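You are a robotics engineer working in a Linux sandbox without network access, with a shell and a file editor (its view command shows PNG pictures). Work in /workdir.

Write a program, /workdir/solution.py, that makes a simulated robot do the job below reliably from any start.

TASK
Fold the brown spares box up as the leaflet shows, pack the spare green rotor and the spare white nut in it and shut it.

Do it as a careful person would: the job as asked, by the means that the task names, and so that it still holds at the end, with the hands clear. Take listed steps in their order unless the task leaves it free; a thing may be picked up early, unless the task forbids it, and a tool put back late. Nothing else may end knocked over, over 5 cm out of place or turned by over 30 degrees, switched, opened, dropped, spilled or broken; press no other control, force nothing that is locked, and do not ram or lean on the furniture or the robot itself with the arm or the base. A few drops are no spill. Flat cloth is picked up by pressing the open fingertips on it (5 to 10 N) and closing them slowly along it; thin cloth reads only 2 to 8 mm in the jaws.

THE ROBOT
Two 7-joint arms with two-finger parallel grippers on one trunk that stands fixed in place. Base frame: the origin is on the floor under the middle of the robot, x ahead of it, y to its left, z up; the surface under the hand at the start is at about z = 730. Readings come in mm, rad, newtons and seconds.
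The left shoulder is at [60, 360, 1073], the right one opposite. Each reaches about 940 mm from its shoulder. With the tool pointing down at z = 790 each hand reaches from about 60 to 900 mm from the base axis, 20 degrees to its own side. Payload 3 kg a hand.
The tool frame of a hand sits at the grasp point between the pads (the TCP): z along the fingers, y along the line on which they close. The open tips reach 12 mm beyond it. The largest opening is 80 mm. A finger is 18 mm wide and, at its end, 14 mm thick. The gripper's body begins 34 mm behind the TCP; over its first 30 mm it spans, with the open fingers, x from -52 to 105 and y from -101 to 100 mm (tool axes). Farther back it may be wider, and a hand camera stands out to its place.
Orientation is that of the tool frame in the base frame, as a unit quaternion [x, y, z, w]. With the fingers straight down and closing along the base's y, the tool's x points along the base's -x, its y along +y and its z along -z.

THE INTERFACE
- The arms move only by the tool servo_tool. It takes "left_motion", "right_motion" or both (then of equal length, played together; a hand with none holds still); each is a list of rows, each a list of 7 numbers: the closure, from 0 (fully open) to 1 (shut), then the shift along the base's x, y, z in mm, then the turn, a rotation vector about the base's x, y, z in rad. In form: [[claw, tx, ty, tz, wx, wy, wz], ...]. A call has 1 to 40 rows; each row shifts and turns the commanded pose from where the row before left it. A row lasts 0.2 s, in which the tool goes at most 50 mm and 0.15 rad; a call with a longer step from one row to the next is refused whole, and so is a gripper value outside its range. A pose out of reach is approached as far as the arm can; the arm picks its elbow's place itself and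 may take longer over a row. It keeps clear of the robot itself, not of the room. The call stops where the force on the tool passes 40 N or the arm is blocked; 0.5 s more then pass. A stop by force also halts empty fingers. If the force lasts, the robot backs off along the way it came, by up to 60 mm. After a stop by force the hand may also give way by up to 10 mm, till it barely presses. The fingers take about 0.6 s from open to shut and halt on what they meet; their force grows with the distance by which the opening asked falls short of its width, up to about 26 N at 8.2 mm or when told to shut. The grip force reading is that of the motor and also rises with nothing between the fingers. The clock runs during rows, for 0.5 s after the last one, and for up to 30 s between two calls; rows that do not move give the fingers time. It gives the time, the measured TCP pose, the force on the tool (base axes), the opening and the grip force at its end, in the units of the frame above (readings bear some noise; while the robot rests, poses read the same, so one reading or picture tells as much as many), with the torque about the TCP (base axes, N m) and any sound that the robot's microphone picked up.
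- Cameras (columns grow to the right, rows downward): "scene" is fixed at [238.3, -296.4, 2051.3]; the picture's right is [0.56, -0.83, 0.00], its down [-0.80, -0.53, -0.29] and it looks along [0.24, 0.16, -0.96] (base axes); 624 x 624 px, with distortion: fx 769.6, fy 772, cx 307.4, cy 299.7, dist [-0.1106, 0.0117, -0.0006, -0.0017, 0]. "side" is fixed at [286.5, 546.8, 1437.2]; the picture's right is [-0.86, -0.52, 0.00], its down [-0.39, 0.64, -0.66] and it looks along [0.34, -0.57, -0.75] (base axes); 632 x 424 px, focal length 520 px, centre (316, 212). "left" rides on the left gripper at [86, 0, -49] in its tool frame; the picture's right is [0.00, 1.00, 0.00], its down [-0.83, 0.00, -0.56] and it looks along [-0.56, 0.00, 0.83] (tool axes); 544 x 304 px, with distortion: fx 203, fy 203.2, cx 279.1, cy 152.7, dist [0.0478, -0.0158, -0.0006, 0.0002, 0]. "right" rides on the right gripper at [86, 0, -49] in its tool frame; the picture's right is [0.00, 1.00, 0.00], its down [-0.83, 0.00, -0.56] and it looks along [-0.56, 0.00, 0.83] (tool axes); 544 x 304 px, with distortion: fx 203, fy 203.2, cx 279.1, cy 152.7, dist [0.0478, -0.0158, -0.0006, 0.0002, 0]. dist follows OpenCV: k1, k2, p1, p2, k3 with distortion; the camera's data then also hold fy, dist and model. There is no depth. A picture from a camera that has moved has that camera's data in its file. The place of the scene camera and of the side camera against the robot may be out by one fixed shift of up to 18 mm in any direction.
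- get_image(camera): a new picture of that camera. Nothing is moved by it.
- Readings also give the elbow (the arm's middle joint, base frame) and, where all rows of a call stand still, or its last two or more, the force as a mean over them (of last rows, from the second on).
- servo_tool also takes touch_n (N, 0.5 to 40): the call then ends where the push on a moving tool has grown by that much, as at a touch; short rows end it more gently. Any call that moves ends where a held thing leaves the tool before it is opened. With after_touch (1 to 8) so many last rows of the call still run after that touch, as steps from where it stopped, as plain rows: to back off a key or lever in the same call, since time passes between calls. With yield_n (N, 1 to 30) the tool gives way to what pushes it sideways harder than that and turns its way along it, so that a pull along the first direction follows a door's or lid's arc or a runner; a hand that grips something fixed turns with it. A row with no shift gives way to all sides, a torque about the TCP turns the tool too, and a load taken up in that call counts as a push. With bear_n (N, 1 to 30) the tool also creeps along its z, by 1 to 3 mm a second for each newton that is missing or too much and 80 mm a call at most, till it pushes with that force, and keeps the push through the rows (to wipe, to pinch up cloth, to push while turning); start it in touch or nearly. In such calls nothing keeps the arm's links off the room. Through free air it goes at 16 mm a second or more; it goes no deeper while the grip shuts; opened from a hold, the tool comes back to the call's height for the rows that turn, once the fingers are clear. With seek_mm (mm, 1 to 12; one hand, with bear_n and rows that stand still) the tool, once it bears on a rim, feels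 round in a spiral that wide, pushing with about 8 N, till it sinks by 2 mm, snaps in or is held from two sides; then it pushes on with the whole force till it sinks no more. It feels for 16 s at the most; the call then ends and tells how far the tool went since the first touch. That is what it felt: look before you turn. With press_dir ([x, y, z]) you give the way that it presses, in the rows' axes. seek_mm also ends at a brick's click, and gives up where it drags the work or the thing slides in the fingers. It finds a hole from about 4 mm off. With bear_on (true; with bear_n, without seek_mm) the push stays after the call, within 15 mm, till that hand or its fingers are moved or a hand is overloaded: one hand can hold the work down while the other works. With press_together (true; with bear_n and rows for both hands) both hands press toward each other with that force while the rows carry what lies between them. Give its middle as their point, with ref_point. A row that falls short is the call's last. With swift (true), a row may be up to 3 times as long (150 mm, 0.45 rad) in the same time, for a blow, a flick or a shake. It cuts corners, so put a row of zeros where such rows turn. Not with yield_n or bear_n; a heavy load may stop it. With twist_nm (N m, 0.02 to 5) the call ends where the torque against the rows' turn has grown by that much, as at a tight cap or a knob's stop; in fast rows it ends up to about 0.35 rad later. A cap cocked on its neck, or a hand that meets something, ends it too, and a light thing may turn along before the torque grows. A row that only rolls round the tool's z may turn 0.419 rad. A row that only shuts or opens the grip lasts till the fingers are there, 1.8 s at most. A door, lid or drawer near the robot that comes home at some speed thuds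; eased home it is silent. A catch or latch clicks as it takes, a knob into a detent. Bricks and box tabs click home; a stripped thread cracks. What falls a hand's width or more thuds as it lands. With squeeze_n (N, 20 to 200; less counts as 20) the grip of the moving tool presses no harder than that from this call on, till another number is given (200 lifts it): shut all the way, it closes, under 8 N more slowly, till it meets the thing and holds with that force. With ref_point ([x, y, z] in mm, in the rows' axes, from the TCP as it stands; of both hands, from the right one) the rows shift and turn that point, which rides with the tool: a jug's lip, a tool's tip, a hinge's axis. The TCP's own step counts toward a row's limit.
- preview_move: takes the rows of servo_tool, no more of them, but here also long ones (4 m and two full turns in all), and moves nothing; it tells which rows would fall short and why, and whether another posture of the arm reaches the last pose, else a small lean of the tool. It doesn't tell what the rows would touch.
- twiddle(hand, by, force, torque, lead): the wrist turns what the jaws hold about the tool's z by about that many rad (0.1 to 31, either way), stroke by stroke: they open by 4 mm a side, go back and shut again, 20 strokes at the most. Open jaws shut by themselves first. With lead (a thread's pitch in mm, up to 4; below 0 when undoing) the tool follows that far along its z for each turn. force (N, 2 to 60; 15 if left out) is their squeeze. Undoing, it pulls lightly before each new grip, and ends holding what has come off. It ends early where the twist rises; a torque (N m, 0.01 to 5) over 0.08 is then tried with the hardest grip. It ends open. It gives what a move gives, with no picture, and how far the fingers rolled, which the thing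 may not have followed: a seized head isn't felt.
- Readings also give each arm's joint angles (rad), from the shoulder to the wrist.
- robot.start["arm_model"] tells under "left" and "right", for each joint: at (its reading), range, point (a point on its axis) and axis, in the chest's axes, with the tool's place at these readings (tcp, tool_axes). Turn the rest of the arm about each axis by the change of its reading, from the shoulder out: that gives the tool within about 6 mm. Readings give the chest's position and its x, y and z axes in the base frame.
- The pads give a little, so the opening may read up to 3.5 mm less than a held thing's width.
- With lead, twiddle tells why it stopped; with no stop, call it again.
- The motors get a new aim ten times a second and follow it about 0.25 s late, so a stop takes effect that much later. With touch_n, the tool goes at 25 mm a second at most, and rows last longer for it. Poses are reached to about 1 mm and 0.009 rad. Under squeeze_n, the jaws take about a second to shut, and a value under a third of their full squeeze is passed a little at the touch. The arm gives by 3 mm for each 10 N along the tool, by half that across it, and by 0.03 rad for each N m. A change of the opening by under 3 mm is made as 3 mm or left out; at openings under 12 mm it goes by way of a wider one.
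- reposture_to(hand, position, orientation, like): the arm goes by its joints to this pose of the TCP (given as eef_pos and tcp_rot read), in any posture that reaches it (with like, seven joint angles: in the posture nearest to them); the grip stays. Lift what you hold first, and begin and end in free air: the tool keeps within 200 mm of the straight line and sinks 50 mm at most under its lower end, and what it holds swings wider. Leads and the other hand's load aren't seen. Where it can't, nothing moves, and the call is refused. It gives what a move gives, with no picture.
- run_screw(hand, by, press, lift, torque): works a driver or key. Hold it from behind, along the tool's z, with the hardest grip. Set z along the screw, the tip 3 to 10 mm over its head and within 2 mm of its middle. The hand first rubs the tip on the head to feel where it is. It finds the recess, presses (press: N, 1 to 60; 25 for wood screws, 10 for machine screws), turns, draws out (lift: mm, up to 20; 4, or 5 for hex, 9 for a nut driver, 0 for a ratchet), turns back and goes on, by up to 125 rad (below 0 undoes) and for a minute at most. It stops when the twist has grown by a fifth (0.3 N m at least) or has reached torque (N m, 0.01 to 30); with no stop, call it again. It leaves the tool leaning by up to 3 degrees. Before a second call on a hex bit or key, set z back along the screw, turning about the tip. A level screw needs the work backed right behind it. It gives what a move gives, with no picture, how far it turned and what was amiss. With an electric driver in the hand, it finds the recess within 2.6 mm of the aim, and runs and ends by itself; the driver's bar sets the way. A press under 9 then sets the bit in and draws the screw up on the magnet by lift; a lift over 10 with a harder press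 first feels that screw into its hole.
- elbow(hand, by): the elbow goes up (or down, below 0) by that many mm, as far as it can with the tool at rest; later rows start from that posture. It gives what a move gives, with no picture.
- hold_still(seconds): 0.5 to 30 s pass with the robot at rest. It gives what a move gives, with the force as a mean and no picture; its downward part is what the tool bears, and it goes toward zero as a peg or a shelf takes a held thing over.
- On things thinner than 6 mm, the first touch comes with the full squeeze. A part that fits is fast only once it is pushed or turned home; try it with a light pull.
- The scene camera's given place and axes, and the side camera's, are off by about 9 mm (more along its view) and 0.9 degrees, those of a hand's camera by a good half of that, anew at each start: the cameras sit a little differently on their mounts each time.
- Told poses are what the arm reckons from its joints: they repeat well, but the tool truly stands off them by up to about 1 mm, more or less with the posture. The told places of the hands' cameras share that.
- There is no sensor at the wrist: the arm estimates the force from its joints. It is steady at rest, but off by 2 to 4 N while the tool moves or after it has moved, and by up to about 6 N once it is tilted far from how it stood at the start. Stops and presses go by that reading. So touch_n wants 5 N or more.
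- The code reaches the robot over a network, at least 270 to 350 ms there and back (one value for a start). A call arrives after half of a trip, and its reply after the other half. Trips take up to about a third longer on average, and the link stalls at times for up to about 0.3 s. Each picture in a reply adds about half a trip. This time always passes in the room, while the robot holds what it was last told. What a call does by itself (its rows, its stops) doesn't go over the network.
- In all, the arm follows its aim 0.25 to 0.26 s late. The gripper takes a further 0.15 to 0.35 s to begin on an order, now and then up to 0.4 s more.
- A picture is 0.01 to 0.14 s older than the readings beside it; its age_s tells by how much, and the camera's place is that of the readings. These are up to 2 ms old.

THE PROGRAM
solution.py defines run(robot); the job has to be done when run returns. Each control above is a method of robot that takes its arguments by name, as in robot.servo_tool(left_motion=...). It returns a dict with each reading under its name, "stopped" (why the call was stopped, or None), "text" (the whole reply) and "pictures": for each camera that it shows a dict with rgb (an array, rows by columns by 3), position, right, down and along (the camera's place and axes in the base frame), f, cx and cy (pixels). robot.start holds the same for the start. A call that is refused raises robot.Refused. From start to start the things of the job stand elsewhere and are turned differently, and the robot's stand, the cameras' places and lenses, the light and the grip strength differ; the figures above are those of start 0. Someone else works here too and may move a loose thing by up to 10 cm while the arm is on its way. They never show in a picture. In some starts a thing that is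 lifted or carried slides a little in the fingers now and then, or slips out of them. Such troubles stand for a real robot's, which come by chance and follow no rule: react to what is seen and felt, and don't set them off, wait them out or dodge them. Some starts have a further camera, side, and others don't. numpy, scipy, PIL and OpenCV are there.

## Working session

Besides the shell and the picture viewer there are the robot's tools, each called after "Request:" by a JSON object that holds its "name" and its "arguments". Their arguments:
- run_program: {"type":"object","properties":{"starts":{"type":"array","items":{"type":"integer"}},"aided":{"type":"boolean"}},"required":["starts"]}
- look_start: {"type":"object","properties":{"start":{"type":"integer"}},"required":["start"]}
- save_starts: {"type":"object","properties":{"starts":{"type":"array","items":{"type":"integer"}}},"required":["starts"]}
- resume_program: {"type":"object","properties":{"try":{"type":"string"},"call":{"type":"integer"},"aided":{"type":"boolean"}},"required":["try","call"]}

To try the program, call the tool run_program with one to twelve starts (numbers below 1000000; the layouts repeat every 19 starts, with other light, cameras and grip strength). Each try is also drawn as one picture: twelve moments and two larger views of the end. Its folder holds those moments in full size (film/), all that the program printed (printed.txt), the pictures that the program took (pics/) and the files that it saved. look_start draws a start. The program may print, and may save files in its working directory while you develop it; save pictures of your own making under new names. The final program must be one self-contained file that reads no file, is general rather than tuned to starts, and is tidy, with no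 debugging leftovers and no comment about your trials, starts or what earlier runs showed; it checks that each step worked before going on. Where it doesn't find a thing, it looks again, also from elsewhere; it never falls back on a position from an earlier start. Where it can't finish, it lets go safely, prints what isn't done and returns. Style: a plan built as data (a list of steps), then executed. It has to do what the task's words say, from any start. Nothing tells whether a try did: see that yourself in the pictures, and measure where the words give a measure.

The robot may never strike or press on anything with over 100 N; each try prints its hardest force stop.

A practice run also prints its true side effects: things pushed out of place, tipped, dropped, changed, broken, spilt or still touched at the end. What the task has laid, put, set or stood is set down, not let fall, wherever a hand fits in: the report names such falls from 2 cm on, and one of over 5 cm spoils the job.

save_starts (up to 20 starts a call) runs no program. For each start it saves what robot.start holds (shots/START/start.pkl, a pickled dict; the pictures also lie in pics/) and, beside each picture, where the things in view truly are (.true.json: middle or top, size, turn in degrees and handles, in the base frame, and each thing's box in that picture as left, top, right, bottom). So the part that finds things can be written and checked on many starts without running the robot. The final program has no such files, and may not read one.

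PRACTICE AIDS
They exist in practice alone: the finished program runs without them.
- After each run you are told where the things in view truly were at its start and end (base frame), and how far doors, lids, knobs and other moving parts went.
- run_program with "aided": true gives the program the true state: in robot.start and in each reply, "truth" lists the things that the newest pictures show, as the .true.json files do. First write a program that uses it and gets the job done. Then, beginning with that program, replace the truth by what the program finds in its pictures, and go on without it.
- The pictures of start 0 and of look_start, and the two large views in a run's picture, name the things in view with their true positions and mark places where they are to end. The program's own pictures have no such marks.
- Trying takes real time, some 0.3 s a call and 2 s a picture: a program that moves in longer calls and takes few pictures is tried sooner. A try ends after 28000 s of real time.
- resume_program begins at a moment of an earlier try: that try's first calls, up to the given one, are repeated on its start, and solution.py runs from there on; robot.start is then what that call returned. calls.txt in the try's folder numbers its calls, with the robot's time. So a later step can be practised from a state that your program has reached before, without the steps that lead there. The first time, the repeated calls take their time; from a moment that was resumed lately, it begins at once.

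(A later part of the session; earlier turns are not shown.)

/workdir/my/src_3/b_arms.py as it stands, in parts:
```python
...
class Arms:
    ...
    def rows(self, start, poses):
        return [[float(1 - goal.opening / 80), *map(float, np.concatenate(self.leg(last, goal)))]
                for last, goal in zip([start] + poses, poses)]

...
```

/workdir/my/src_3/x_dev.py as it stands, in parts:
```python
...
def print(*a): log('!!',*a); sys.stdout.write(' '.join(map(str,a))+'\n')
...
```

Request:
{"name": "run_program", "arguments": {"starts": [29,30,31,32,33,34], "aided": true}}

```text
start 29: the program ran to its end; ended at 841 s after 373 calls; force stops 7, the hardest at 40 N; side effects: none; picture: runs/107_start29/film.png
truly, at the start (base frame, mm): brown spares box middle [409.0, -62.0, 731.0], turned -19.0 degrees; spare green rotor middle [390.0, -334.0, 746.0], turned 105.0 degrees; brown spares box inside top [410.0, -60.0, 733.0], turned -19.0 degrees; spare white nut middle [481.0, -363.0, 743.0], turned 75.0 degrees; grey tray middle [421.0, -348.0, 735.0], turned 75.0 degrees; brown spares box right back ear middle [560.0, 6.0, 731.0], turned to 0.0 degrees (shut 90.0, open 0.0); brown spares box inner wall middle [355.0, -221.0, 731.0], turned to 0.0 degrees (shut 90.0, open 0.0); brown spares box right lid wing middle [587.0, 115.0, 731.0], turned to 0.0 degrees (shut 90.0, open 0.0); spares box leaflet middle [816.0, 3.0, 863.0], turned -77.0 degrees; brown spares box wall top middle [364.0, -195.0, 731.0], turned to -0.0 degrees (shut 90.0, open 0.0); brown spares box right side middle [524.0, -101.0, 731.0], turned to 0.0 degrees (shut 90.0, open 0.0); brown spares box back wall middle [446.0, 45.0, 731.0], turned to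 -0.0 degrees (shut 90.0, open 0.0); brown spares box right front ear middle [486.0, -210.0, 731.0], turned to -0.0 degrees (shut 90.0, open 0.0); brown spares box front wall middle [373.0, -169.0, 731.0], turned to -0.0 degrees (shut 90.0, open 0.0); brown spares box lid middle [481.0, 147.0, 731.0], turned to 0.0 degrees (shut 90.0, open 0.0); brown spares box lid flap middle [514.0, 245.0, 731.0], turned to 0.0 degrees (shut 90.0, open 0.0)
truly, at the end (base frame, mm): brown spares box middle [521.0, -17.0, 731.0], turned -2.0 degrees; spare green rotor middle [490.0, -11.0, 745.0], turned 138.0 degrees; brown spares box inside top [522.0, -15.0, 733.0], turned -2.0 degrees; spare white nut middle [577.0, -13.0, 742.0], turned 125.0 degrees; brown spares box wall top middle [518.0, -103.0, 780.0], turned to 88.0 degrees (shut 90.0, open 0.0); brown spares box lid flap middle [519.0, -94.0, 767.0], turned to 88.8 degrees (shut 90.0, open 0.0); brown spares box front wall middle [518.0, -106.0, 756.0], turned to 89.4 degrees (shut 90.0, open 0.0); brown spares box inner wall middle [518.0, -99.0, 756.0], turned to 91.1 degrees (shut 90.0, open 0.0); brown spares box right front ear middle [585.0, -105.0, 756.0], turned to 89.6 degrees (shut 90.0, open 0.0); brown spares box left front ear middle [451.0, -100.0, 755.0], turned to 89.6 degrees (shut 90.0, open 0.0); brown spares box lid middle [522.0, -9.0, 783.0], turned to 90.3 degrees (shut 90.0, open 0.0); brown spares box right lid wing middle [611.0, -17.0, 765.0], turned to 97.1 degrees (shut 90.0, open 0.0); brown spares box left lid wing middle [432.0, -10.0, 765.0], turned to 97.1 degrees (shut 90.0, open 0.0); brown spares box right side middle [618.0, -20.0, 756.0], turned to 89.9 degrees (shut 90.0, open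 0.0); brown spares box left side middle [425.0, -13.0, 756.0], turned to 90.1 degrees (shut 90.0, open 0.0); brown spares box back wall middle [525.0, 74.0, 756.0], turned to 87.2 degrees (shut 90.0, open 0.0)
truly, parts that move: brown spares box right back ear turns from 90 (shut) to 0 (open) degrees: 0 at the start, -78.4 to 170.9 on the way, 89.4 at the end; brown spares box inner wall turns from 90 (shut) to 0 (open) degrees: 0 at the start, -1.7 to 109.4 on the way, 91.1 at the end; brown spares box right lid wing turns from 90 (shut) to 0 (open) degrees: 0 at the start, 0 to 172 on the way, 97.1 at the end; brown spares box wall top turns from 90 (shut) to 0 (open) degrees: -0 at the start, -1 to 92.3 on the way, 88 at the end; brown spares box right side turns from 90 (shut) to 0 (open) degrees: 0 at the start, 0 to 161 on the way, 89.9 at the end; brown spares box back wall turns from 90 (shut) to 0 (open) degrees: -0 at the start, -0.6 to 90.5 on the way, 87.2 at the end; brown spares box right front ear turns from 90 (shut) to 0 (open) degrees: -0 at the start, -78.5 to 167 on the way, 89.6 at the end; brown spares box front wall turns from 90 (shut) to 0 (open) degrees: -0 at the start, -0 to 91.3 on the way, 89.4 at the end
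While trying to turn the front ears in: stopped in row 3 (left hand): the force on the tool passed its limit at 40 N (the readings are from after the stop); the commanded pose is now the measured one
While trying to roll the front wall over the ears: stopped in row 3 (right hand): the force on the tool passed its limit at 40 N (the readings are from after the stop); the commanded pose is now the measured one
The box is folded, packed and shut.

start 30: the program ran to its end; ended at 717 s after 311 calls; force stops 4, the hardest at 40 N; side effects: none; picture: runs/107_start30/film.png
truly, at the start (base frame, mm): brown spares box middle [611.0, 75.0, 731.0], turned -8.0 degrees; spare green rotor middle [586.0, -296.0, 746.0], turned 19.0 degrees; brown spares box inside top [612.0, 76.0, 733.0], turned -8.0 degrees; spare white nut middle [562.0, -389.0, 743.0], turned -11.0 degrees; brown spares box back wall middle [628.0, 187.0, 731.0], turned to -0.0 degrees (shut 90.0, open 0.0); brown spares box left back ear middle [509.0, 204.0, 731.0], turned to 0.0 degrees (shut 90.0, open 0.0); grey tray middle [574.0, -328.0, 735.0], turned -11.0 degrees; brown spares box lid middle [644.0, 294.0, 731.0], turned to 0.0 degrees (shut 90.0, open 0.0); brown spares box left side middle [492.0, 92.0, 731.0], turned to 0.0 degrees (shut 90.0, open 0.0); brown spares box left lid wing middle [535.0, 313.0, 731.0], turned to 0.0 degrees (shut 90.0, open 0.0); brown spares box right back ear middle [747.0, 169.0, 731.0], turned to 0.0 degrees (shut 90.0, open 0.0); brown spares box right lid wing middle [754.0, 281.0, 731.0], turned to 0.0 degrees (shut 90.0, open 0.0); brown spares box right side middle [731.0, 57.0, 731.0], turned to 0.0 degrees (shut 90.0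, open 0.0); brown spares box lid flap middle [659.0, 396.0, 731.0], turned to 0.0 degrees (shut 90.0, open 0.0); brown spares box front wall middle [595.0, -37.0, 731.0], turned to -0.0 degrees (shut 90.0, open 0.0); brown spares box left front ear middle [475.0, -21.0, 731.0], turned to -0.0 degrees (shut 90.0, open 0.0)
truly, at the end (base frame, mm): brown spares box middle [549.0, 68.0, 731.0], turned -4.0 degrees; spare green rotor middle [528.0, 71.0, 745.0], turned 34.0 degrees; brown spares box inside top [549.0, 70.0, 733.0], turned -4.0 degrees; spare white nut middle [606.0, 61.0, 742.0], turned 44.0 degrees; brown spares box wall top middle [544.0, -17.0, 780.0], turned to 88.0 degrees (shut 90.0, open 0.0); brown spares box front wall middle [543.0, -21.0, 756.0], turned to 89.4 degrees (shut 90.0, open 0.0); brown spares box inner wall middle [544.0, -14.0, 756.0], turned to 91.2 degrees (shut 90.0, open 0.0); brown spares box lid flap middle [544.0, -10.0, 754.0], turned to 88.3 degrees (shut 90.0, open 0.0); brown spares box right front ear middle [611.0, -22.0, 756.0], turned to 89.6 degrees (shut 90.0, open 0.0); brown spares box left front ear middle [476.0, -13.0, 756.0], turned to 89.6 degrees (shut 90.0, open 0.0); brown spares box lid middle [549.0, 73.0, 777.0], turned to 92.0 degrees (shut 90.0, open 0.0); brown spares box right lid wing middle [639.0, 65.0, 758.0], turned to 97.4 degrees (shut 90.0, open 0.0); brown spares box left lid wing middle [460.0, 77.0, 758.0], turned to 97.5 degrees (shut 90.0, open 0.0); brown spares box right side middle [646.0, 62.0, 756.0], turned to 89.4 degrees (shut 90.0, open 0.0); brown spares box left side middle [453.0, 75.0, 756.0], turned to 89.4 degrees (shut 90.0, open 0.0); brown spares box back wall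 middle [555.0, 157.0, 756.0], turned to 90.0 degrees (shut 90.0, open 0.0)
truly, parts that move: brown spares box back wall turns from 90 (shut) to 0 (open) degrees: -0 at the start, -0.4 to 90.5 on the way, 90 at the end; brown spares box left back ear turns from 90 (shut) to 0 (open) degrees: 0 at the start, -78.9 to 169.1 on the way, 91 at the end; brown spares box lid turns from 90 (shut) to 0 (open) degrees: 0 at the start, 0 to 92 on the way, 92 at the end; brown spares box left side turns from 90 (shut) to 0 (open) degrees: 0 at the start, 0 to 161.6 on the way, 89.4 at the end; brown spares box left lid wing turns from 90 (shut) to 0 (open) degrees: 0 at the start, 0 to 172 on the way, 97.5 at the end; brown spares box right back ear turns from 90 (shut) to 0 (open) degrees: 0 at the start, -77.6 to 168.3 on the way, 89.6 at the end; brown spares box right lid wing turns from 90 (shut) to 0 (open) degrees: 0 at the start, 0 to 172 on the way, 97.4 at the end; brown spares box right side turns from 90 (shut) to 0 (open) degrees: 0 at the start, 0 to 160.8 on the way, 89.4 at the end
The box is folded, packed and shut.

start 31: the program ran to its end; ended at 703 s after 297 calls; force stops 0; side effects: none; picture: runs/107_start31/film.png
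truly, at the start (base frame, mm): brown spares box middle [526.0, -3.0, 731.0], turned -4.0 degrees; spare green rotor middle [609.0, -348.0, 746.0], turned 41.0 degrees; brown spares box inside top [526.0, -1.0, 733.0], turned -4.0 degrees; spare white nut middle [623.0, -443.0, 743.0], turned 11.0 degrees; grey tray middle [610.0, -382.0, 735.0], turned 11.0 degrees; brown spares box right side middle [647.0, -10.0, 731.0], turned to 0.0 degrees (shut 90.0, open 0.0); brown spares box right back ear middle [653.0, 102.0, 731.0], turned to 0.0 degrees (shut 90.0, open 0.0); brown spares box back wall middle [533.0, 110.0, 731.0], turned to -0.0 degrees (shut 90.0, open 0.0); brown spares box inner wall middle [516.0, -170.0, 731.0], turned to 0.0 degrees (shut 90.0, open 0.0); brown spares box wall top middle [518.0, -143.0, 731.0], turned to -0.0 degrees (shut 90.0, open 0.0); brown spares box right front ear middle [640.0, -125.0, 731.0], turned to -0.0 degrees (shut 90.0, open 0.0); brown spares box right lid wing middle [651.0, 215.0, 731.0], turned to 0.0 degrees (shut 90.0, open 0.0); spares box leaflet middle [915.0, -39.0, 863.0], turned -79.0 degrees; brown spares box front wall middle [519.0, -116.0, 731.0], turned to -0.0 degrees (shut 90.0, open 0.0); brown spares box lid middle [540.0, 218.0, 731.0], turned to 0.0 degrees (shut 90.0, open 0.0); brown spares box left front ear middle [399.0, -110.0, 731.0], turned to -0.0 degrees (shut 90.0, open 0.0)
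truly, at the end (base frame, mm): brown spares box middle [526.0, -17.0, 731.0], turned -7.0 degrees; spare green rotor middle [502.0, -8.0, 745.0], turned 74.0 degrees; brown spares box inside top [527.0, -15.0, 733.0], turned -7.0 degrees; spare white nut middle [584.0, -27.0, 742.0], turned 75.0 degrees; brown spares box wall top middle [517.0, -102.0, 780.0], turned to 88.7 degrees (shut 90.0, open 0.0); brown spares box lid flap middle [517.0, -94.0, 764.0], turned to 88.1 degrees (shut 90.0, open 0.0); brown spares box front wall middle [516.0, -106.0, 756.0], turned to 89.4 degrees (shut 90.0, open 0.0); brown spares box inner wall middle [517.0, -99.0, 756.0], turned to 90.5 degrees (shut 90.0, open 0.0); brown spares box right front ear middle [583.0, -110.0, 756.0], turned to 89.6 degrees (shut 90.0, open 0.0); brown spares box left front ear middle [450.0, -95.0, 756.0], turned to 89.6 degrees (shut 90.0, open 0.0); brown spares box lid middle [527.0, -10.0, 781.0], turned to 91.3 degrees (shut 90.0, open 0.0); brown spares box right lid wing middle [616.0, -24.0, 763.0], turned to 96.7 degrees (shut 90.0, open 0.0); brown spares box left lid wing middle [438.0, -3.0, 763.0], turned to 97.5 degrees (shut 90.0, open 0.0); brown spares box right side middle [622.0, -28.0, 756.0], turned to 90.0 degrees (shut 90.0, open 0.0); brown spares box left side middle [431.0, -6.0, 756.0], turned to 90.0 degrees (shut 90.0, open 0.0); brown spares box back wall middle [537.0, 73.0, 756.0], turned to 87.3 degrees (shut 90.0, open 0.0)
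truly, parts that move: brown spares box right side turns from 90 (shut) to 0 (open) degrees: 0 at the start, 0 to 160.9 on the way, 90 at the end; brown spares box right back ear turns from 90 (shut) to 0 (open) degrees: 0 at the start, -78 to 167.8 on the way, 89.4 at the end; brown spares box back wall turns from 90 (shut) to 0 (open) degrees: -0 at the start, -0.6 to 90.5 on the way, 87.3 at the end; brown spares box inner wall turns from 90 (shut) to 0 (open) degrees: 0 at the start, -1.2 to 103.4 on the way, 90.5 at the end; brown spares box wall top turns from 90 (shut) to 0 (open) degrees: -0 at the start, -0.9 to 89.9 on the way, 88.7 at the end; brown spares box right front ear turns from 90 (shut) to 0 (open) degrees: -0 at the start, -78 to 165.4 on the way, 89.6 at the end; brown spares box right lid wing turns from 90 (shut) to 0 (open) degrees: 0 at the start, 0 to 172 on the way, 96.7 at the end; brown spares box front wall turns from 90 (shut) to 0 (open) degrees: -0 at the start, -0 to 91.3 on the way, 89.4 at the end
The box is folded, packed and shut.

start 32: the program ran to its end; ended at 709 s after 303 calls; force stops 0; side effects: none; picture: runs/107_start32/film.png
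truly, at the start (base frame, mm): brown spares box middle [591.0, -103.0, 731.0], turned -16.0 degrees; spare green rotor middle [571.0, -460.0, 746.0], turned -115.0 degrees; brown spares box inside top [591.0, -101.0, 733.0], turned -16.0 degrees; spare white nut middle [521.0, -378.0, 743.0], turned -145.0 degrees; brown spares box left back ear middle [507.0, 40.0, 731.0], turned to 0.0 degrees (shut 90.0, open 0.0); brown spares box left lid wing middle [548.0, 144.0, 731.0], turned to 0.0 degrees (shut 90.0, open 0.0); brown spares box back wall middle [623.0, 6.0, 731.0], turned to -0.0 degrees (shut 90.0, open 0.0); brown spares box left side middle [475.0, -68.0, 731.0], turned to 0.0 degrees (shut 90.0, open 0.0); brown spares box lid middle [654.0, 110.0, 731.0], turned to 0.0 degrees (shut 90.0, open 0.0); grey tray middle [556.0, -429.0, 735.0], turned -145.0 degrees; brown spares box lid flap middle [683.0, 209.0, 731.0], turned to 0.0 degrees (shut 90.0, open 0.0); brown spares box right back ear middle [738.0, -29.0, 731.0], turned to 0.0 degrees (shut 90.0, open 0.0); brown spares box right lid wing middle [761.0, 81.0, 731.0], turned to 0.0 degrees (shut 90.0, open 0.0); brown spares box left front ear middle [443.0, -179.0, 731.0], turned to -0.0 degrees (shut 90.0, open 0.0); brown spares box inner wall middle [543.0, -263.0, 731.0], turned to 0.0 degrees (shut 90.0, open 0.0); brown spares box right side middle [707.0, -137.0, 731.0], turned to 0.0 degrees (shut 90.0, open 0.0)
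truly, at the end (base frame, mm): brown spares box middle [556.0, -2.0, 731.0], turned -2.0 degrees; spare green rotor middle [534.0, -5.0, 745.0], turned -45.0 degrees; brown spares box inside top [557.0, 0.0, 733.0], turned -2.0 degrees; spare white nut middle [613.0, -2.0, 742.0], turned -99.0 degrees; brown spares box wall top middle [553.0, -88.0, 780.0], turned to 88.0 degrees (shut 90.0, open 0.0); brown spares box lid flap middle [553.0, -80.0, 767.0], turned to 88.8 degrees (shut 90.0, open 0.0); brown spares box front wall middle [553.0, -91.0, 756.0], turned to 89.4 degrees (shut 90.0, open 0.0); brown spares box inner wall middle [553.0, -84.0, 756.0], turned to 91.1 degrees (shut 90.0, open 0.0); brown spares box right front ear middle [620.0, -91.0, 756.0], turned to 89.6 degrees (shut 90.0, open 0.0); brown spares box left front ear middle [486.0, -85.0, 755.0], turned to 89.6 degrees (shut 90.0, open 0.0); brown spares box lid middle [557.0, 5.0, 783.0], turned to 90.3 degrees (shut 90.0, open 0.0); brown spares box right lid wing middle [646.0, -2.0, 765.0], turned to 97.3 degrees (shut 90.0, open 0.0); brown spares box left lid wing middle [467.0, 5.0, 765.0], turned to 97.1 degrees (shut 90.0, open 0.0); brown spares box right side middle [653.0, -6.0, 756.0], turned to 90.0 degrees (shut 90.0, open 0.0); brown spares box left side middle [460.0, 1.0, 756.0], turned to 90.1 degrees (shut 90.0, open 0.0); brown spares box back wall middle [560.0, 88.0, 756.0], turned to 87.2 degrees (shut 90.0, open 0.0)
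truly, parts that move: brown spares box left back ear turns from 90 (shut) to 0 (open) degrees: 0 at the start, -78.9 to 169.9 on the way, 89.4 at the end; brown spares box left lid wing turns from 90 (shut) to 0 (open) degrees: 0 at the start, 0 to 172 on the way, 97.1 at the end; brown spares box back wall turns from 90 (shut) to 0 (open) degrees: -0 at the start, -0.4 to 90.5 on the way, 87.2 at the end; brown spares box left side turns from 90 (shut) to 0 (open) degrees: 0 at the start, 0 to 161.3 on the way, 90.1 at the end; brown spares box lid turns from 90 (shut) to 0 (open) degrees: 0 at the start, -0.7 to 91.8 on the way, 90.3 at the end; brown spares box lid flap turns from 90 (shut) to 0 (open) degrees: 0 at the start, 0 to 144 on the way, 88.8 at the end; brown spares box right back ear turns from 90 (shut) to 0 (open) degrees: 0 at the start, -77.7 to 171.6 on the way, 89.4 at the end; brown spares box right lid wing turns from 90 (shut) to 0 (open) degrees: 0 at the start, 0 to 172 on the way, 97.3 at the end
The box is folded, packed and shut.

start 33: the program ran to its end; ended at 687 s after 293 calls; force stops 0; side effects: none; picture: runs/107_start33/film.png
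truly, at the start (base frame, mm): brown spares box middle [500.0, 12.0, 731.0], turned -13.0 degrees; spare green rotor middle [583.0, -353.0, 746.0], turned -113.0 degrees; brown spares box inside top [501.0, 14.0, 733.0], turned -13.0 degrees; spare white nut middle [530.0, -273.0, 743.0], turned -143.0 degrees; brown spares box back wall middle [526.0, 122.0, 731.0], turned to -0.0 degrees (shut 90.0, open 0.0); brown spares box left side middle [383.0, 39.0, 731.0], turned to 0.0 degrees (shut 90.0, open 0.0); brown spares box left back ear middle [409.0, 149.0, 731.0], turned to 0.0 degrees (shut 90.0, open 0.0); brown spares box right side middle [618.0, -16.0, 731.0], turned to 0.0 degrees (shut 90.0, open 0.0); brown spares box right back ear middle [643.0, 94.0, 731.0], turned to 0.0 degrees (shut 90.0, open 0.0); brown spares box front wall middle [474.0, -98.0, 731.0], turned to -0.0 degrees (shut 90.0, open 0.0); brown spares box lid middle [551.0, 227.0, 731.0], turned to 0.0 degrees (shut 90.0, open 0.0); brown spares box left lid wing middle [444.0, 256.0, 731.0], turned to 0.0 degrees (shut 90.0, open 0.0); brown spares box left front ear middle [357.0, -73.0, 731.0], turned to -0.0 degrees (shut 90.0, open 0.0); brown spares box wall top middle [468.0, -125.0, 731.0], turned to -0.0 degrees (shut 90.0, open 0.0); grey tray middle [567.0, -323.0, 735.0], turned -143.0 degrees; brown spares box inner wall middle [462.0, -151.0, 731.0], turned to 0.0 degrees (shut 90.0, open 0.0)
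truly, at the end (base frame, mm): brown spares box middle [535.0, 47.0, 731.0], turned -3.0 degrees; brown spares box inside top [535.0, 49.0, 733.0], turned -3.0 degrees; spare white nut middle [589.0, 45.0, 742.0], turned -136.0 degrees; brown spares box wall top middle [531.0, -39.0, 780.0], turned to 87.8 degrees (shut 90.0, open 0.0); brown spares box front wall middle [531.0, -42.0, 756.0], turned to 89.4 degrees (shut 90.0, open 0.0); brown spares box inner wall middle [531.0, -35.0, 756.0], turned to 91.3 degrees (shut 90.0, open 0.0); brown spares box lid flap middle [531.0, -32.0, 753.0], turned to 87.3 degrees (shut 90.0, open 0.0); brown spares box right front ear middle [598.0, -42.0, 756.0], turned to 89.6 degrees (shut 90.0, open 0.0); brown spares box left front ear middle [464.0, -36.0, 756.0], turned to 89.6 degrees (shut 90.0, open 0.0); brown spares box lid middle [535.0, 52.0, 776.0], turned to 92.8 degrees (shut 90.0, open 0.0); brown spares box right lid wing middle [625.0, 46.0, 758.0], turned to 97.0 degrees (shut 90.0, open 0.0); brown spares box right side middle [631.0, 42.0, 756.0], turned to 90.0 degrees (shut 90.0, open 0.0); brown spares box left lid wing middle [446.0, 54.0, 758.0], turned to 97.2 degrees (shut 90.0, open 0.0); brown spares box left side middle [439.0, 51.0, 756.0], turned to 90.0 degrees (shut 90.0, open 0.0); brown spares box back wall middle [539.0, 136.0, 756.0], turned to 89.4 degrees (shut 90.0, open 0.0); brown spares box right back ear middle [608.0, 130.0, 755.0], turned to 89.5 degrees (shut 90.0, open 0.0)
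truly, parts that move: brown spares box back wall turns from 90 (shut) to 0 (open) degrees: -0 at the start, -0.7 to 90.5 on the way, 89.4 at the end; brown spares box left side turns from 90 (shut) to 0 (open) degrees: 0 at the start, 0 to 161.6 on the way, 90 at the end; brown spares box left back ear turns from 90 (shut) to 0 (open) degrees: 0 at the start, -78.9 to 169.5 on the way, 89.5 at the end; brown spares box right side turns from 90 (shut) to 0 (open) degrees: 0 at the start, 0 to 160.6 on the way, 90 at the end; brown spares box right back ear turns from 90 (shut) to 0 (open) degrees: 0 at the start, -76.9 to 169.2 on the way, 89.5 at the end; brown spares box front wall turns from 90 (shut) to 0 (open) degrees: -0 at the start, -0 to 91.4 on the way, 89.4 at the end; brown spares box lid turns from 90 (shut) to 0 (open) degrees: 0 at the start, 0 to 92.8 on the way, 92.8 at the end; brown spares box left lid wing turns from 90 (shut) to 0 (open) degrees: 0 at the start, 0 to 172 on the way, 97.2 at the end
The box is folded, packed and shut.

start 34: the program ran to its end; ended at 745 s after 317 calls; force stops 1, the hardest at 40 N; side effects: none; picture: runs/107_start34/film.png
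truly, at the start (base frame, mm): brown spares box middle [593.0, -70.0, 731.0], turned -13.0 degrees; spare green rotor middle [511.0, -347.0, 746.0], turned -64.0 degrees; brown spares box inside top [594.0, -68.0, 733.0], turned -13.0 degrees; spare white nut middle [417.0, -334.0, 743.0], turned -94.0 degrees; brown spares box back wall middle [618.0, 40.0, 731.0], turned to -0.0 degrees (shut 90.0, open 0.0); brown spares box left back ear middle [500.0, 66.0, 731.0], turned to 0.0 degrees (shut 90.0, open 0.0); brown spares box left side middle [475.0, -44.0, 731.0], turned to 0.0 degrees (shut 90.0, open 0.0); brown spares box lid middle [641.0, 146.0, 731.0], turned to 0.0 degrees (shut 90.0, open 0.0); brown spares box left lid wing middle [534.0, 173.0, 731.0], turned to 0.0 degrees (shut 90.0, open 0.0); brown spares box right back ear middle [735.0, 14.0, 731.0], turned to 0.0 degrees (shut 90.0, open 0.0); brown spares box right side middle [711.0, -96.0, 731.0], turned to 0.0 degrees (shut 90.0, open 0.0); grey tray middle [478.0, -338.0, 735.0], turned -94.0 degrees; brown spares box right lid wing middle [750.0, 125.0, 731.0], turned to 0.0 degrees (shut 90.0, open 0.0); brown spares box front wall middle [569.0, -181.0, 731.0], turned to -0.0 degrees (shut 90.0, open 0.0); brown spares box left front ear middle [451.0, -156.0, 731.0], turned to -0.0 degrees (shut 90.0, open 0.0); brown spares box wall top middle [563.0, -207.0, 731.0], turned to -0.0 degrees (shut 90.0, open 0.0)
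truly, at the end (base frame, mm): brown spares box middle [532.0, 4.0, 731.0], turned -2.0 degrees; spare green rotor middle [512.0, 0.0, 745.0], turned -33.0 degrees; brown spares box inside top [532.0, 5.0, 733.0], turned -2.0 degrees; spare white nut middle [588.0, 3.0, 742.0], turned -52.0 degrees; brown spares box wall top middle [529.0, -82.0, 780.0], turned to 89.5 degrees (shut 90.0, open 0.0); brown spares box lid flap middle [530.0, -74.0, 767.0], turned to 88.7 degrees (shut 90.0, open 0.0); brown spares box front wall middle [529.0, -86.0, 756.0], turned to 89.4 degrees (shut 90.0, open 0.0); brown spares box inner wall middle [529.0, -79.0, 756.0], turned to 89.6 degrees (shut 90.0, open 0.0); brown spares box right front ear middle [597.0, -84.0, 756.0], turned to 89.6 degrees (shut 90.0, open 0.0); brown spares box left front ear middle [462.0, -80.0, 756.0], turned to 89.6 degrees (shut 90.0, open 0.0); brown spares box lid middle [532.0, 11.0, 783.0], turned to 90.4 degrees (shut 90.0, open 0.0); brown spares box right lid wing middle [622.0, 4.0, 765.0], turned to 97.2 degrees (shut 90.0, open 0.0); brown spares box left lid wing middle [443.0, 10.0, 765.0], turned to 97.8 degrees (shut 90.0, open 0.0); brown spares box right side middle [628.0, 0.0, 756.0], turned to 89.9 degrees (shut 90.0, open 0.0); brown spares box left side middle [436.0, 7.0, 756.0], turned to 89.9 degrees (shut 90.0, open 0.0); brown spares box back wall middle [535.0, 94.0, 756.0], turned to 87.2 degrees (shut 90.0, open 0.0)
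truly, parts that move: brown spares box back wall turns from 90 (shut) to 0 (open) degrees: -0 at the start, -0.6 to 90.5 on the way, 87.2 at the end; brown spares box left back ear turns from 90 (shut) to 0 (open) degrees: 0 at the start, -78.9 to 169.8 on the way, 89.4 at the end; brown spares box left side turns from 90 (shut) to 0 (open) degrees: 0 at the start, 0 to 161.4 on the way, 89.9 at the end; brown spares box lid turns from 90 (shut) to 0 (open) degrees: 0 at the start, -0.6 to 92.2 on the way, 90.4 at the end; brown spares box left lid wing turns from 90 (shut) to 0 (open) degrees: 0 at the start, 0 to 172 on the way, 97.8 at the end; brown spares box right back ear turns from 90 (shut) to 0 (open) degrees: 0 at the start, -77.5 to 169.5 on the way, 89.4 at the end; brown spares box right side turns from 90 (shut) to 0 (open) degrees: 0 at the start, 0 to 160.7 on the way, 89.9 at the end; brown spares box right lid wing turns from 90 (shut) to 0 (open) degrees: 0 at the start, 0 to 172 on the way, 97.2 at the end
The box is folded, packed and shut.
```

```bash
cd /workdir; C=700 my/S 107
```

```text
107_start33
   stand far side up | slide to 540,65 [-15, -15, -50, -50, -18] | @540,65 y-0.0 err 0.1,0.0,-0.0 q0.98 c0 | @539,64 y-0.9 err 0.2,-0.4,0.3 RS=90(91) RF=-39(-38) RB=-14(-38) q0.99 c0
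   shut lid | @534,46 y-2.6 err -0.5,-1.2,0.3 BW=93(89) LID=88(93) q0.96 c2 | !! The box is folded, packed and shut.
107_start31
   turn back ears in | @529,-7 y-5.9 err -0.3,-0.6,-0.1 LB=95(90) RB=77(85) q0.88 c0 | @529,-7 y-5.8 err -0.2,-0.6,-0.1 LB=95(90) RB=82(90) q0.88 c0
   pack nut | spot nut None 623,-443,743 | spot nut None 623,-443,743 | spot nut None 623,-443,743 | @527,-10 y-5.6 err 0.4,-0.8,0.2 q0.97 c2
   shut lid | @527,-16 y-6.7 err 1.1,0.5,-0.3 BW=88(87) LID=91(91) q0.97 c2 | !! The box is folded, packed and shut.
107_start32
   stand far side up | slide to 560,20 [-15, -15, -15, -31, -31] | @561,20 y0.4 err 0.5,0.4,0.4 q0.98 c0 | @560,19 y-0.5 err 0.8,-0.5,0.1 RS=91(92) RF=-39(-39) RB=-38(-39) q0.99 c0
   shut lid | @557,-3 y-2.2 err 1.5,-1.2,0.1 BW=86(87) LID=91(90) q0.96 c2 | !! The box is folded, packed and shut.
107_start30
   stand far side up | slide to 555,55 [-15, -15, -15, -27, -27] | @556,55 y0.3 err 0.0,0.7,-0.2 q0.98 c0 | @555,53 y-0.3 err 0.4,0.2,-0.3 RS=90(92) RF=-41(-39) RB=-16(-39) q0.99 c0
   turn back ears in | @555,53 y-0.4 err 0.4,0.7,0.1 LB=75(87) RB=81(87) q0.86 c0 | @555,52 y-0.5 err -0.0,-0.6,-0.0 LB=99(91) RB=80(87) q0.88 c0
   turn front ears in | [242]turn_ears:STOP l40 | [258]turn_ears:STOP l40 | [262]turn_ears:STOP l40 | @551,79 y-2.6 err -0.2,-0.8,-0.1 LF=84(80) RF=100(86) q0.84 c0
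   pack nut | [649]touch:STOP r40 | @550,74 y-2.7 err 0.9,-1.6,0.2 q0.95 c2
   shut lid | @549,66 y-3.7 err -0.1,-1.7,-0.2 BW=92(90) LID=89(92) q0.98 c2 | !! The box is folded, packed and shut.
107_start34
   stand near side up | [39]pry:STOP r40 | @596,-72 y-13.6 err 0.1,0.1,0.3 LS=9(7) LF=0(0) LB=4(0) q0.99 c0 | @595,-72 y-14.0 err -0.4,0.2,-0.1 LS=94(93) LF=-40(-41) LB=-14(-41) q0.98 c0
   stand far side up | slide to 535,20 [-42, -32, -42, -45, -13] | @535,20 y0.1 err 0.4,0.3,0.1 q0.98 c0 | @535,19 y-0.5 err -0.3,-0.1,0.1 RS=91(92) RF=-39(-39) RB=-35(-39) q0.99 c0
   roll front wall ov | [367]lock_front_wall:STOP rthe held thing left the tool;  | @535,18 y-0.0 err 1.6,0.2,0.4 FW=86(89) WT=107(90) IW=80(90) LS=91(90) RS=92(90) LF=86(90) RF=86(90) q0.97 c2
   shut lid | @533,4 y-1.9 err 1.0,-0.2,-0.1 BW=86(87) LID=92(90) q0.96 c2 | !! The box is folded, packed and shut.
107_start29
   stand near side up | [38]pry:STOP r40 | [46]sweep:STOP r40 | @414,-66 y-20.7 err 0.4,0.0,0.5 LS=4(8) LF=4(-0) LB=4(0) q0.99 c0 | @414,-66 y-21.0 err 0.3,-0.1,0.1 LS=94(93) LF=-42(-41) LB=-26(-41) q0.99 c0
   stand far side up | slide to 460,15 [-13, -20, -20, 30, 62] | @460,15 y-0.1 err 0.3,-0.2,-0.1 q0.98 c0 | @459,14 y-0.7 err 0.2,0.0,-0.0 RS=91(92) RF=-41(-40) RB=-38(-40) q0.98 c0
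   turn front ears in | [266]turn_ears:STOP r40 | [268]turn_ears:STOP l40 | !!  stopped in row 3 (left hand): the force on the tool passed its lim | @465,40 y-0.8 err 0.4,-0.0,0.3 LF=46(46) RF=-41(-40) q0.92 c0 | @465,40 y-0.7 err 0.5,0.4,0.4 LF=96(88) RF=90(86) q0.87 c0
   roll front wall ov | [402]lock_front_wall:STOP r40 | !!  stopped in row 3 (right hand): the force on the tool passed its li | @466,34 y-1.1 err -0.0,-0.3,0.0 FW=50(51) WT=59(50) IW=46(48) LS=93(90) RS=90(90) LF=89(88) RF=93(87) q0.92 c0 | [457]lock_front_wall:STOP l40 | [466]lock_front_wall:STOP l40 | @466,29 y-1.1 err 0.9,-0.4,0.1 FW=87(89) WT=108(89) IW=78(90) LS=92(90) RS=91(90) LF=87(90) RF=87(90) q0.95 c2
   bend far wing up | slide to 525,5 [38, -8, 23, -9, -3] | @524,5 y0.4 err 0.2,-0.8,0.4 q0.96 c2 | @526,6 y0.9 err 0.7,-0.4,0.2 RW=95(97) q0.95 c2
   shut lid | @522,-17 y-2.0 err 0.6,-0.2,0.3 BW=85(87) LID=92(90) q0.96 c2 | !! The box is folded, packed and shut.
```

```bash
cd /workdir; for s in 32 30; do my/G 107_start$s "^== shut the lid" 1,20 | cut -c1-150; done; my/G 107_start29 "^== turn the front" 1,16 | cut -c1-170;  my/G 107_start30 "^== turn the front" 1,18 | cut -c1-170
```

```text
== shut the lid
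[670] reach  R -15,-83,73 e 0,0,-1 F 0,-1,2 w59.8 | box=-2,0 y-0
[672] press  R -16,-83,66 e 1,1,8 F -4,0,25 w59.4 |
[675] shut_lid  L 29,287,75 e -1,0,0 F -1,3,2 w17.0 |
[681] shut_lid  L 29,34,167 e -1,1,1 F 0,2,0 | BW=90 LID=31 box=-1,0 y-0 t1
[684] shut_lid  R -15,-143,82 e 0,0,0 F 1,1,1 w59.8 | LID=28 box=-1,-9 y-0
[687] shut_lid  L 30,-16,98 e 0,1,0 F 1,0,2 | LID=69 box=-1,-15 y-2
[690] shut_lid  R -15,-87,80 e 0,0,-1 F 2,-4,0 w60.1 | FL=128 box=0,-16 y-2
[691] shut_lid  L 31,-19,88 e 1,1,4 F 0,4,10 R -16,-92,67 e -1,-1,-2 F 1,-3,-2 w60.1 | LID=75 FL=127 box=0,-15 y-2
[694] shut_lid  (l F 0,1,1) R -15,-128,97 e 0,0,0 F 1,1,-1 w59.8 | LID=78 FL=96 box=-1,-15 y-2
[696] shut_lid  L 30,-22,62 e 0,0,1 F 0,2,2 | LID=92 FL=88 box=-1,-15 y-2
[698] shut_lid  L 30,-22,90 e 0,0,0 F 0,0,-1 | BW=87 LID=90 box=-1,-15 y-2
>> at 557,-3 y-2.2 err 1.5,-1.2,0.1 BW=86(87) LID=91(90) q0.96 clicks 2
!! The box is folded, packed and shut.
== shut the lid
[681] reach  R -15,-83,73 e 0,0,0 F -2,0,-1 w59.8 |
[682] press  R -16,-84,65 e 1,0,7 F -3,1,16 w59.8 |
[685] shut_lid  L 30,282,86 e 0,1,0 F 1,1,0 w39.8 |
[691] shut_lid  L 30,35,167 e 0,1,0 F 1,1,0 | BW=90 LID=32 box=-1,2 y-0 t1
[694] shut_lid  R -15,-144,83 e 0,0,0 F -2,1,-2 w59.8 | LID=30 RB=90 box=-1,-4 y-1
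[697] shut_lid  L 30,-16,98 e 0,0,0 F -2,0,0 | LID=70 box=-2,-8 y-1
[700] shut_lid  R -16,-88,81 e -1,-1,0 F -3,-2,-2 w59.8 | FL=115 box=-1,-7 y-1
[701] shut_lid  L 30,-20,85 e 0,1,1 F -1,2,1 R -15,-91,69 e 0,-1,1 F -1,0,0 w59.8 | LID=78 box=-1,-5 y-1
[704] shut_lid  R -15,-128,97 e 0,0,0 F -1,3,-2 w59.8 | FL=96 box=-1,-5 y-1
[706] shut_lid  L 30,-22,62 e 0,1,1 F 0,0,1 | LID=92 FL=88 box=-1,-6 y-1
[708] shut_lid  L 30,-22,90 e 0,0,0 F 1,0,0 | box=-1,-6 y-1
>> at 549,66 y-3.7 err -0.1,-1.7,-0.2 BW=92(90) LID=89(92) q0.98 clicks 2
!! The box is folded, packed and shut.
== turn the front ears in
[256] reach  L 0,124,23 e 0,0,0 F -1,-2,1 w59.5 |
[258] press  L -1,124,15 e 1,-1,7 F -7,3,22 w59.5 |
[262] reach  R -128,-82,47 e 0,0,0 F 0,0,0 |
[266] turn_ears  (l F -2,-3,1) R -52,-85,47 e 25,-35,0 F 0,-2,0 STOP18r 40 N | LS=92 LF=82 box=4,18 y-1
[268] turn_ears  L 1,128,15 e 3,3,7 F -1,-2,2 w59.5 STOP3l 40 N | LF=79 box=5,20 y-1
!! While trying to turn the front ears in: STOP3l 40 N (the readings are from after the stop); the commanded pose is now the measured one
>> at 465,40 y-0.8 err 0.4,-0.0,0.3 LF=46(46) RF=-41(-40) q0.92 clicks 0
[284] reach  L 0,124,23 e 0,0,0 F -1,-2,0 w59.5 |
[286] press  L -1,125,15 e 1,0,7 F -2,3,19 w59.2 |
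[290] reach  R -129,-82,46 e -1,0,0 F 0,0,1 |
[295] turn_ears  R -78,-50,47 e -1,0,0 F 1,1,0 | LS=83 LF=170
[298] turn_ears  R -61,-132,102 e -1,0,0 F 0,2,-1 | LF=88
[300] hover  R -60,-132,126 e 0,0,1 F -1,0,0 |
[303] reach  R 128,-82,47 e 0,0,1 F 0,1,1 |
[308] turn_ears  R 76,-49,47 e -1,1,0 F -3,0,1 | RF=167
== turn the front ears in
[231] reach  L 0,124,23 e 0,0,0 F -1,0,0 w59.8 |
[233] press  L -1,124,15 e 1,0,7 F -4,1,18 w59.8 |
[238] reach  R -129,-82,46 e -1,0,0 F 0,2,1 |
[242] turn_ears  (l F -1,0,0) R -54,-87,46 e 23,-37,0 F 1,1,0 STOP18l 40 N | LS=91 LF=81 box=4,16 y-1
[243] turn_ears  L 0,126,15 e 2,2,7 F 0,7,17 w59.8 | LF=78 box=4,18 y-1
[245] turn_ears  R -77,-50,47 e 0,0,1 F 3,1,2 | LS=75 LF=157 box=4,18 y-1
[248] turn_ears  R -60,-133,102 e 0,-1,1 F -1,0,-1 | LS=77 LF=81 box=4,18 y-1
[249] hover  R -60,-132,126 e 0,0,1 F -2,1,1 | box=4,18 y-1
[254] reach  R 128,-82,56 e 0,0,10 F -8,-4,19 | box=5,18 y-1
[258] turn_ears  (l F 0,-1,3) R 59,-81,58 e -18,-31,11 F -1,1,-1 STOP18l 40 N | RS=86 RF=73 LS=86 LB=103 box=-10,29 y-5
[260] turn_ears  L -1,127,15 e 1,3,7 F -3,8,22 w59.8 | LB=98 box=-11,29 y-5
[262] turn_ears  (l F 0,0,-1) R 67,-50,46 e -10,0,-1 F 0,1,0 STOP5l 40 N | RS=75 RF=141 RB=94 LB=92 box=-4,29 y-2
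[263] turn_ears  L 0,126,15 e 2,2,7 F 0,7,20 w60.2 | RF=138 RB=96 box=-4,29 y-2
[264] turn_ears  R 76,-51,47 e -1,-1,0 F -1,1,0 | RS=69 RF=150 box=-4,29 y-2
[267] turn_ears  R 59,-133,103 e -1,-1,1 F 0,1,-2 | RS=73 RF=86 box=-4,28 y-2
>> at 551,79 y-2.6 err -0.2,-0.8,-0.1 LF=84(80) RF=100(86) q0.84 clicks 0
== roll the front wall over the ears
```

View /workdir/runs/107_start32/film.png

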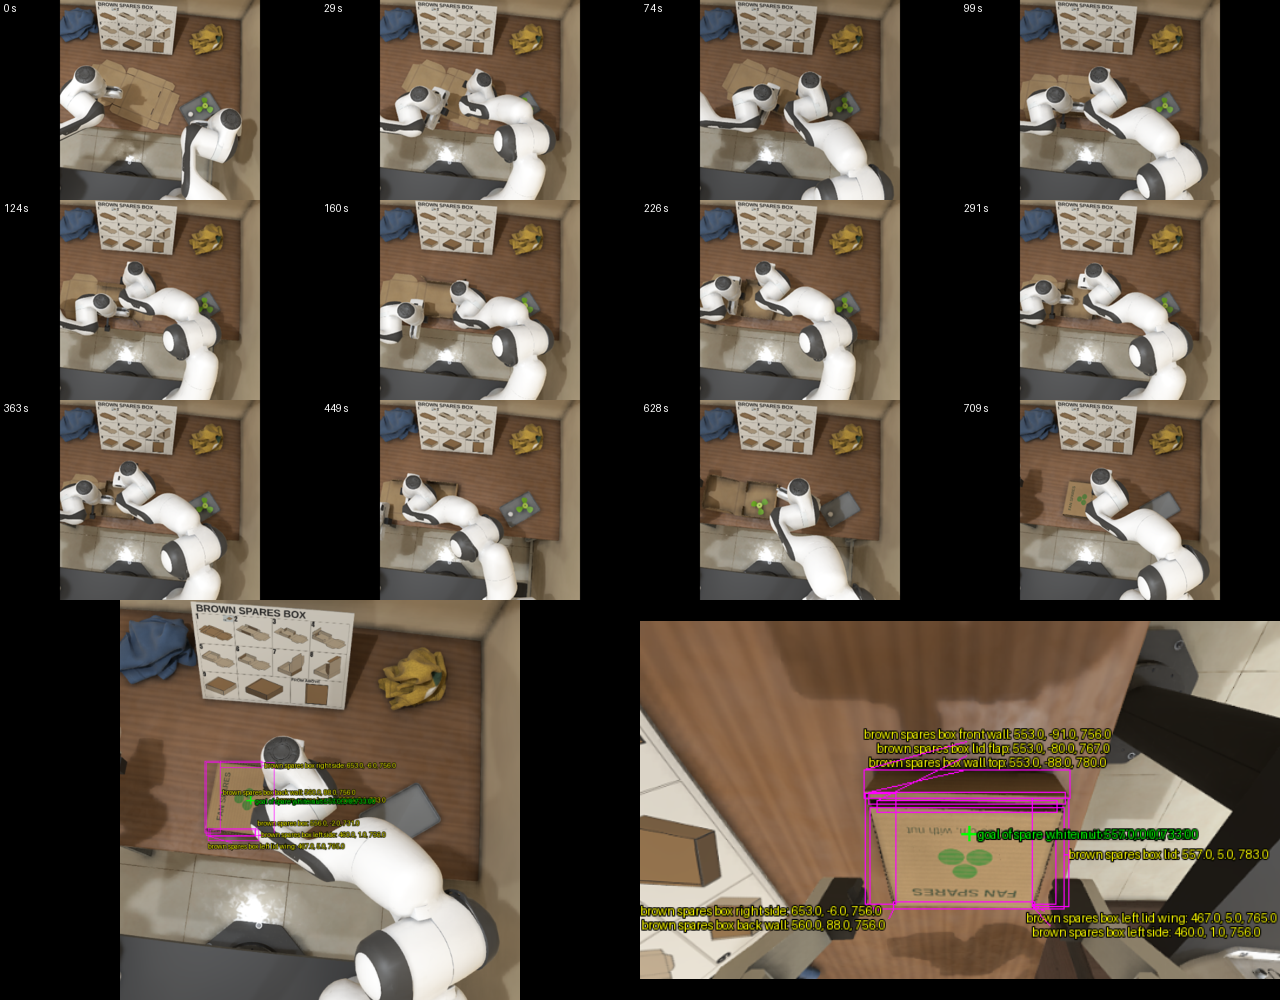

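```bash
cd /workdir && cat > my/E <<'EOF'
#!/usr/bin/env python3
# my/E prefix...: wing/flap rests before shutting and the end state
import sys,glob,pickle
for p in sys.argv[1:]:
  for d in sorted(glob.glob('/workdir/runs/'+p+'*')):
    try: f=open(d+'/data.pkl','rb')
    except OSError: continue
    T={}; pre=None
    g=lambda *ks:[T.get('brown spares box '+k,{}).get('now') for k in ks]
    while True:
        try: r,aim,w=pickle.load(f)
        except EOFError: break
        for t in r.get('truth') or []: T[t['name']]=t
        if w=='shut_lid' and not pre: pre=g('left lid wing','right lid wing','lid flap')
    if pre: print(d.split('/')[-1],'before LW,RW,FL',pre,'end BW,LID,FL,LW,RW',g('back wall','lid','lid flap','left lid wing','right lid wing'))
EOF
chmod +x my/E; my/E 09 10
```

```text
096_start41 before LW,RW,FL [91.4, 91.2, 71.8] end BW,LID,FL,LW,RW [89.2, 93.0, 87.1, 91.4, 91.2]
096_start43 before LW,RW,FL [91.3, 91.0, 72.5] end BW,LID,FL,LW,RW [89.5, 92.7, 87.4, 91.3, 91.0]
099_start38 before LW,RW,FL [91.1, 90.8, 71.7] end BW,LID,FL,LW,RW [89.5, 92.7, 87.4, 91.1, 90.8]
099_start39 before LW,RW,FL [91.4, 91.1, 72.3] end BW,LID,FL,LW,RW [89.4, 92.8, 87.3, 91.4, 91.1]
099_start40 before LW,RW,FL [91.2, 91.1, 72.3] end BW,LID,FL,LW,RW [90.3, 91.8, 88.5, 91.2, 91.1]
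099_start42 before LW,RW,FL [91.0, 90.8, 72.4] end BW,LID,FL,LW,RW [89.3, 92.9, 87.2, 91.0, 90.8]
101_start39 before LW,RW,FL [97.3, 97.0, 74.4] end BW,LID,FL,LW,RW [89.9, 92.2, 88.0, 97.3, 96.9]
101_start40 before LW,RW,FL [97.4, 97.4, 72.7] end BW,LID,FL,LW,RW [87.2, 90.3, 88.8, 97.3, 97.4]
101_start42 before LW,RW,FL [97.3, 97.2, 72.5] end BW,LID,FL,LW,RW [87.3, 91.4, 88.0, 97.3, 97.1]
107_start29 before LW,RW,FL [97.1, 97.1, 71.8] end BW,LID,FL,LW,RW [87.2, 90.3, 88.8, 97.1, 97.1]
107_start30 before LW,RW,FL [97.5, 97.4, 71.1] end BW,LID,FL,LW,RW [90.0, 92.0, 88.3, 97.5, 97.4]
107_start31 before LW,RW,FL [97.6, 96.8, 72.4] end BW,LID,FL,LW,RW [87.3, 91.3, 88.1, 97.5, 96.7]
107_start32 before LW,RW,FL [97.2, 97.3, 72.8] end BW,LID,FL,LW,RW [87.2, 90.3, 88.8, 97.1, 97.3]
107_start33 before LW,RW,FL [97.3, 97.0, 72.0] end BW,LID,FL,LW,RW [89.4, 92.8, 87.3, 97.2, 97.0]
107_start34 before LW,RW,FL [97.8, 97.3, 72.5] end BW,LID,FL,LW,RW [87.2, 90.4, 88.7, 97.8, 97.2]
```

```bash
cd /workdir && python3 - <<'EOF'
import glob,pickle,numpy as np
for d in sorted(glob.glob('runs/099*')+glob.glob('runs/101*')+glob.glob('runs/107*')):
    f=open(d+'/data.pkl','rb'); T={}; rows=[]
    g=lambda *ks:[T.get('brown spares box '+k,{}).get('now') for k in ks]
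    while True:
        try: r,aim,w=pickle.load(f)
        except EOFError: break
        for t in r.get('truth') or []: T[t['name']]=t
        if w=='shut_lid': rows.append((g('back wall','lid','lid flap'),round(r['left_eef_pos'][2]-730,1),round(r['left_force'][2],1)))
    if rows: print(d[5:],*rows[-2:],g('back wall','lid'))
EOF
```

```text
099_start38 ([89.6, 92.7, 87.4], 61.9, 5.8) ([89.5, 92.7, 87.4], 90.4, 2.2) [89.5, 92.7]
099_start39 ([89.5, 92.8, 87.3], 61.7, 2.7) ([89.4, 92.8, 87.3], 90.0, 1.0) [89.4, 92.8]
099_start40 ([90.4, 91.5, 88.8], 62.2, 3.3) ([90.3, 91.8, 88.5], 90.3, 0.1) [90.3, 91.8]
099_start42 ([89.4, 92.8, 87.3], 61.7, 3.5) ([89.3, 92.9, 87.2], 90.2, -0.9) [89.3, 92.9]
101_start39 ([89.9, 92.2, 88.0], 62.0, 2.4) ([89.9, 92.2, 88.0], 90.8, 1.6) [89.9, 92.2]
101_start40 ([90.1, 92.1, 88.2], 61.9, 4.3) ([87.2, 90.3, 88.8], 90.0, 0.2) [87.2, 90.3]
101_start42 ([90.0, 92.2, 88.0], 62.0, 3.1) ([87.3, 91.4, 88.0], 89.8, -0.6) [87.3, 91.4]
107_start29 ([89.7, 92.5, 87.6], 62.0, 3.1) ([87.2, 90.3, 88.8], 90.4, -0.8) [87.2, 90.3]
107_start30 ([90.1, 91.9, 88.3], 62.1, 1.1) ([90.0, 92.0, 88.3], 89.8, 0.3) [90.0, 92.0]
107_start31 ([90.1, 92.1, 88.1], 61.4, 3.6) ([87.3, 91.3, 88.1], 89.9, 0.6) [87.3, 91.3]
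107_start32 ([90.4, 91.8, 88.5], 61.8, 2.4) ([87.2, 90.3, 88.8], 90.2, -0.6) [87.2, 90.3]
107_start33 ([89.4, 92.6, 87.5], 62.1, 1.3) ([89.4, 92.8, 87.3], 90.7, -0.7) [89.4, 92.8]
107_start34 ([90.1, 92.2, 88.1], 61.7, 2.0) ([87.2, 90.4, 88.7], 90.0, -0.1) [87.2, 90.4]
```

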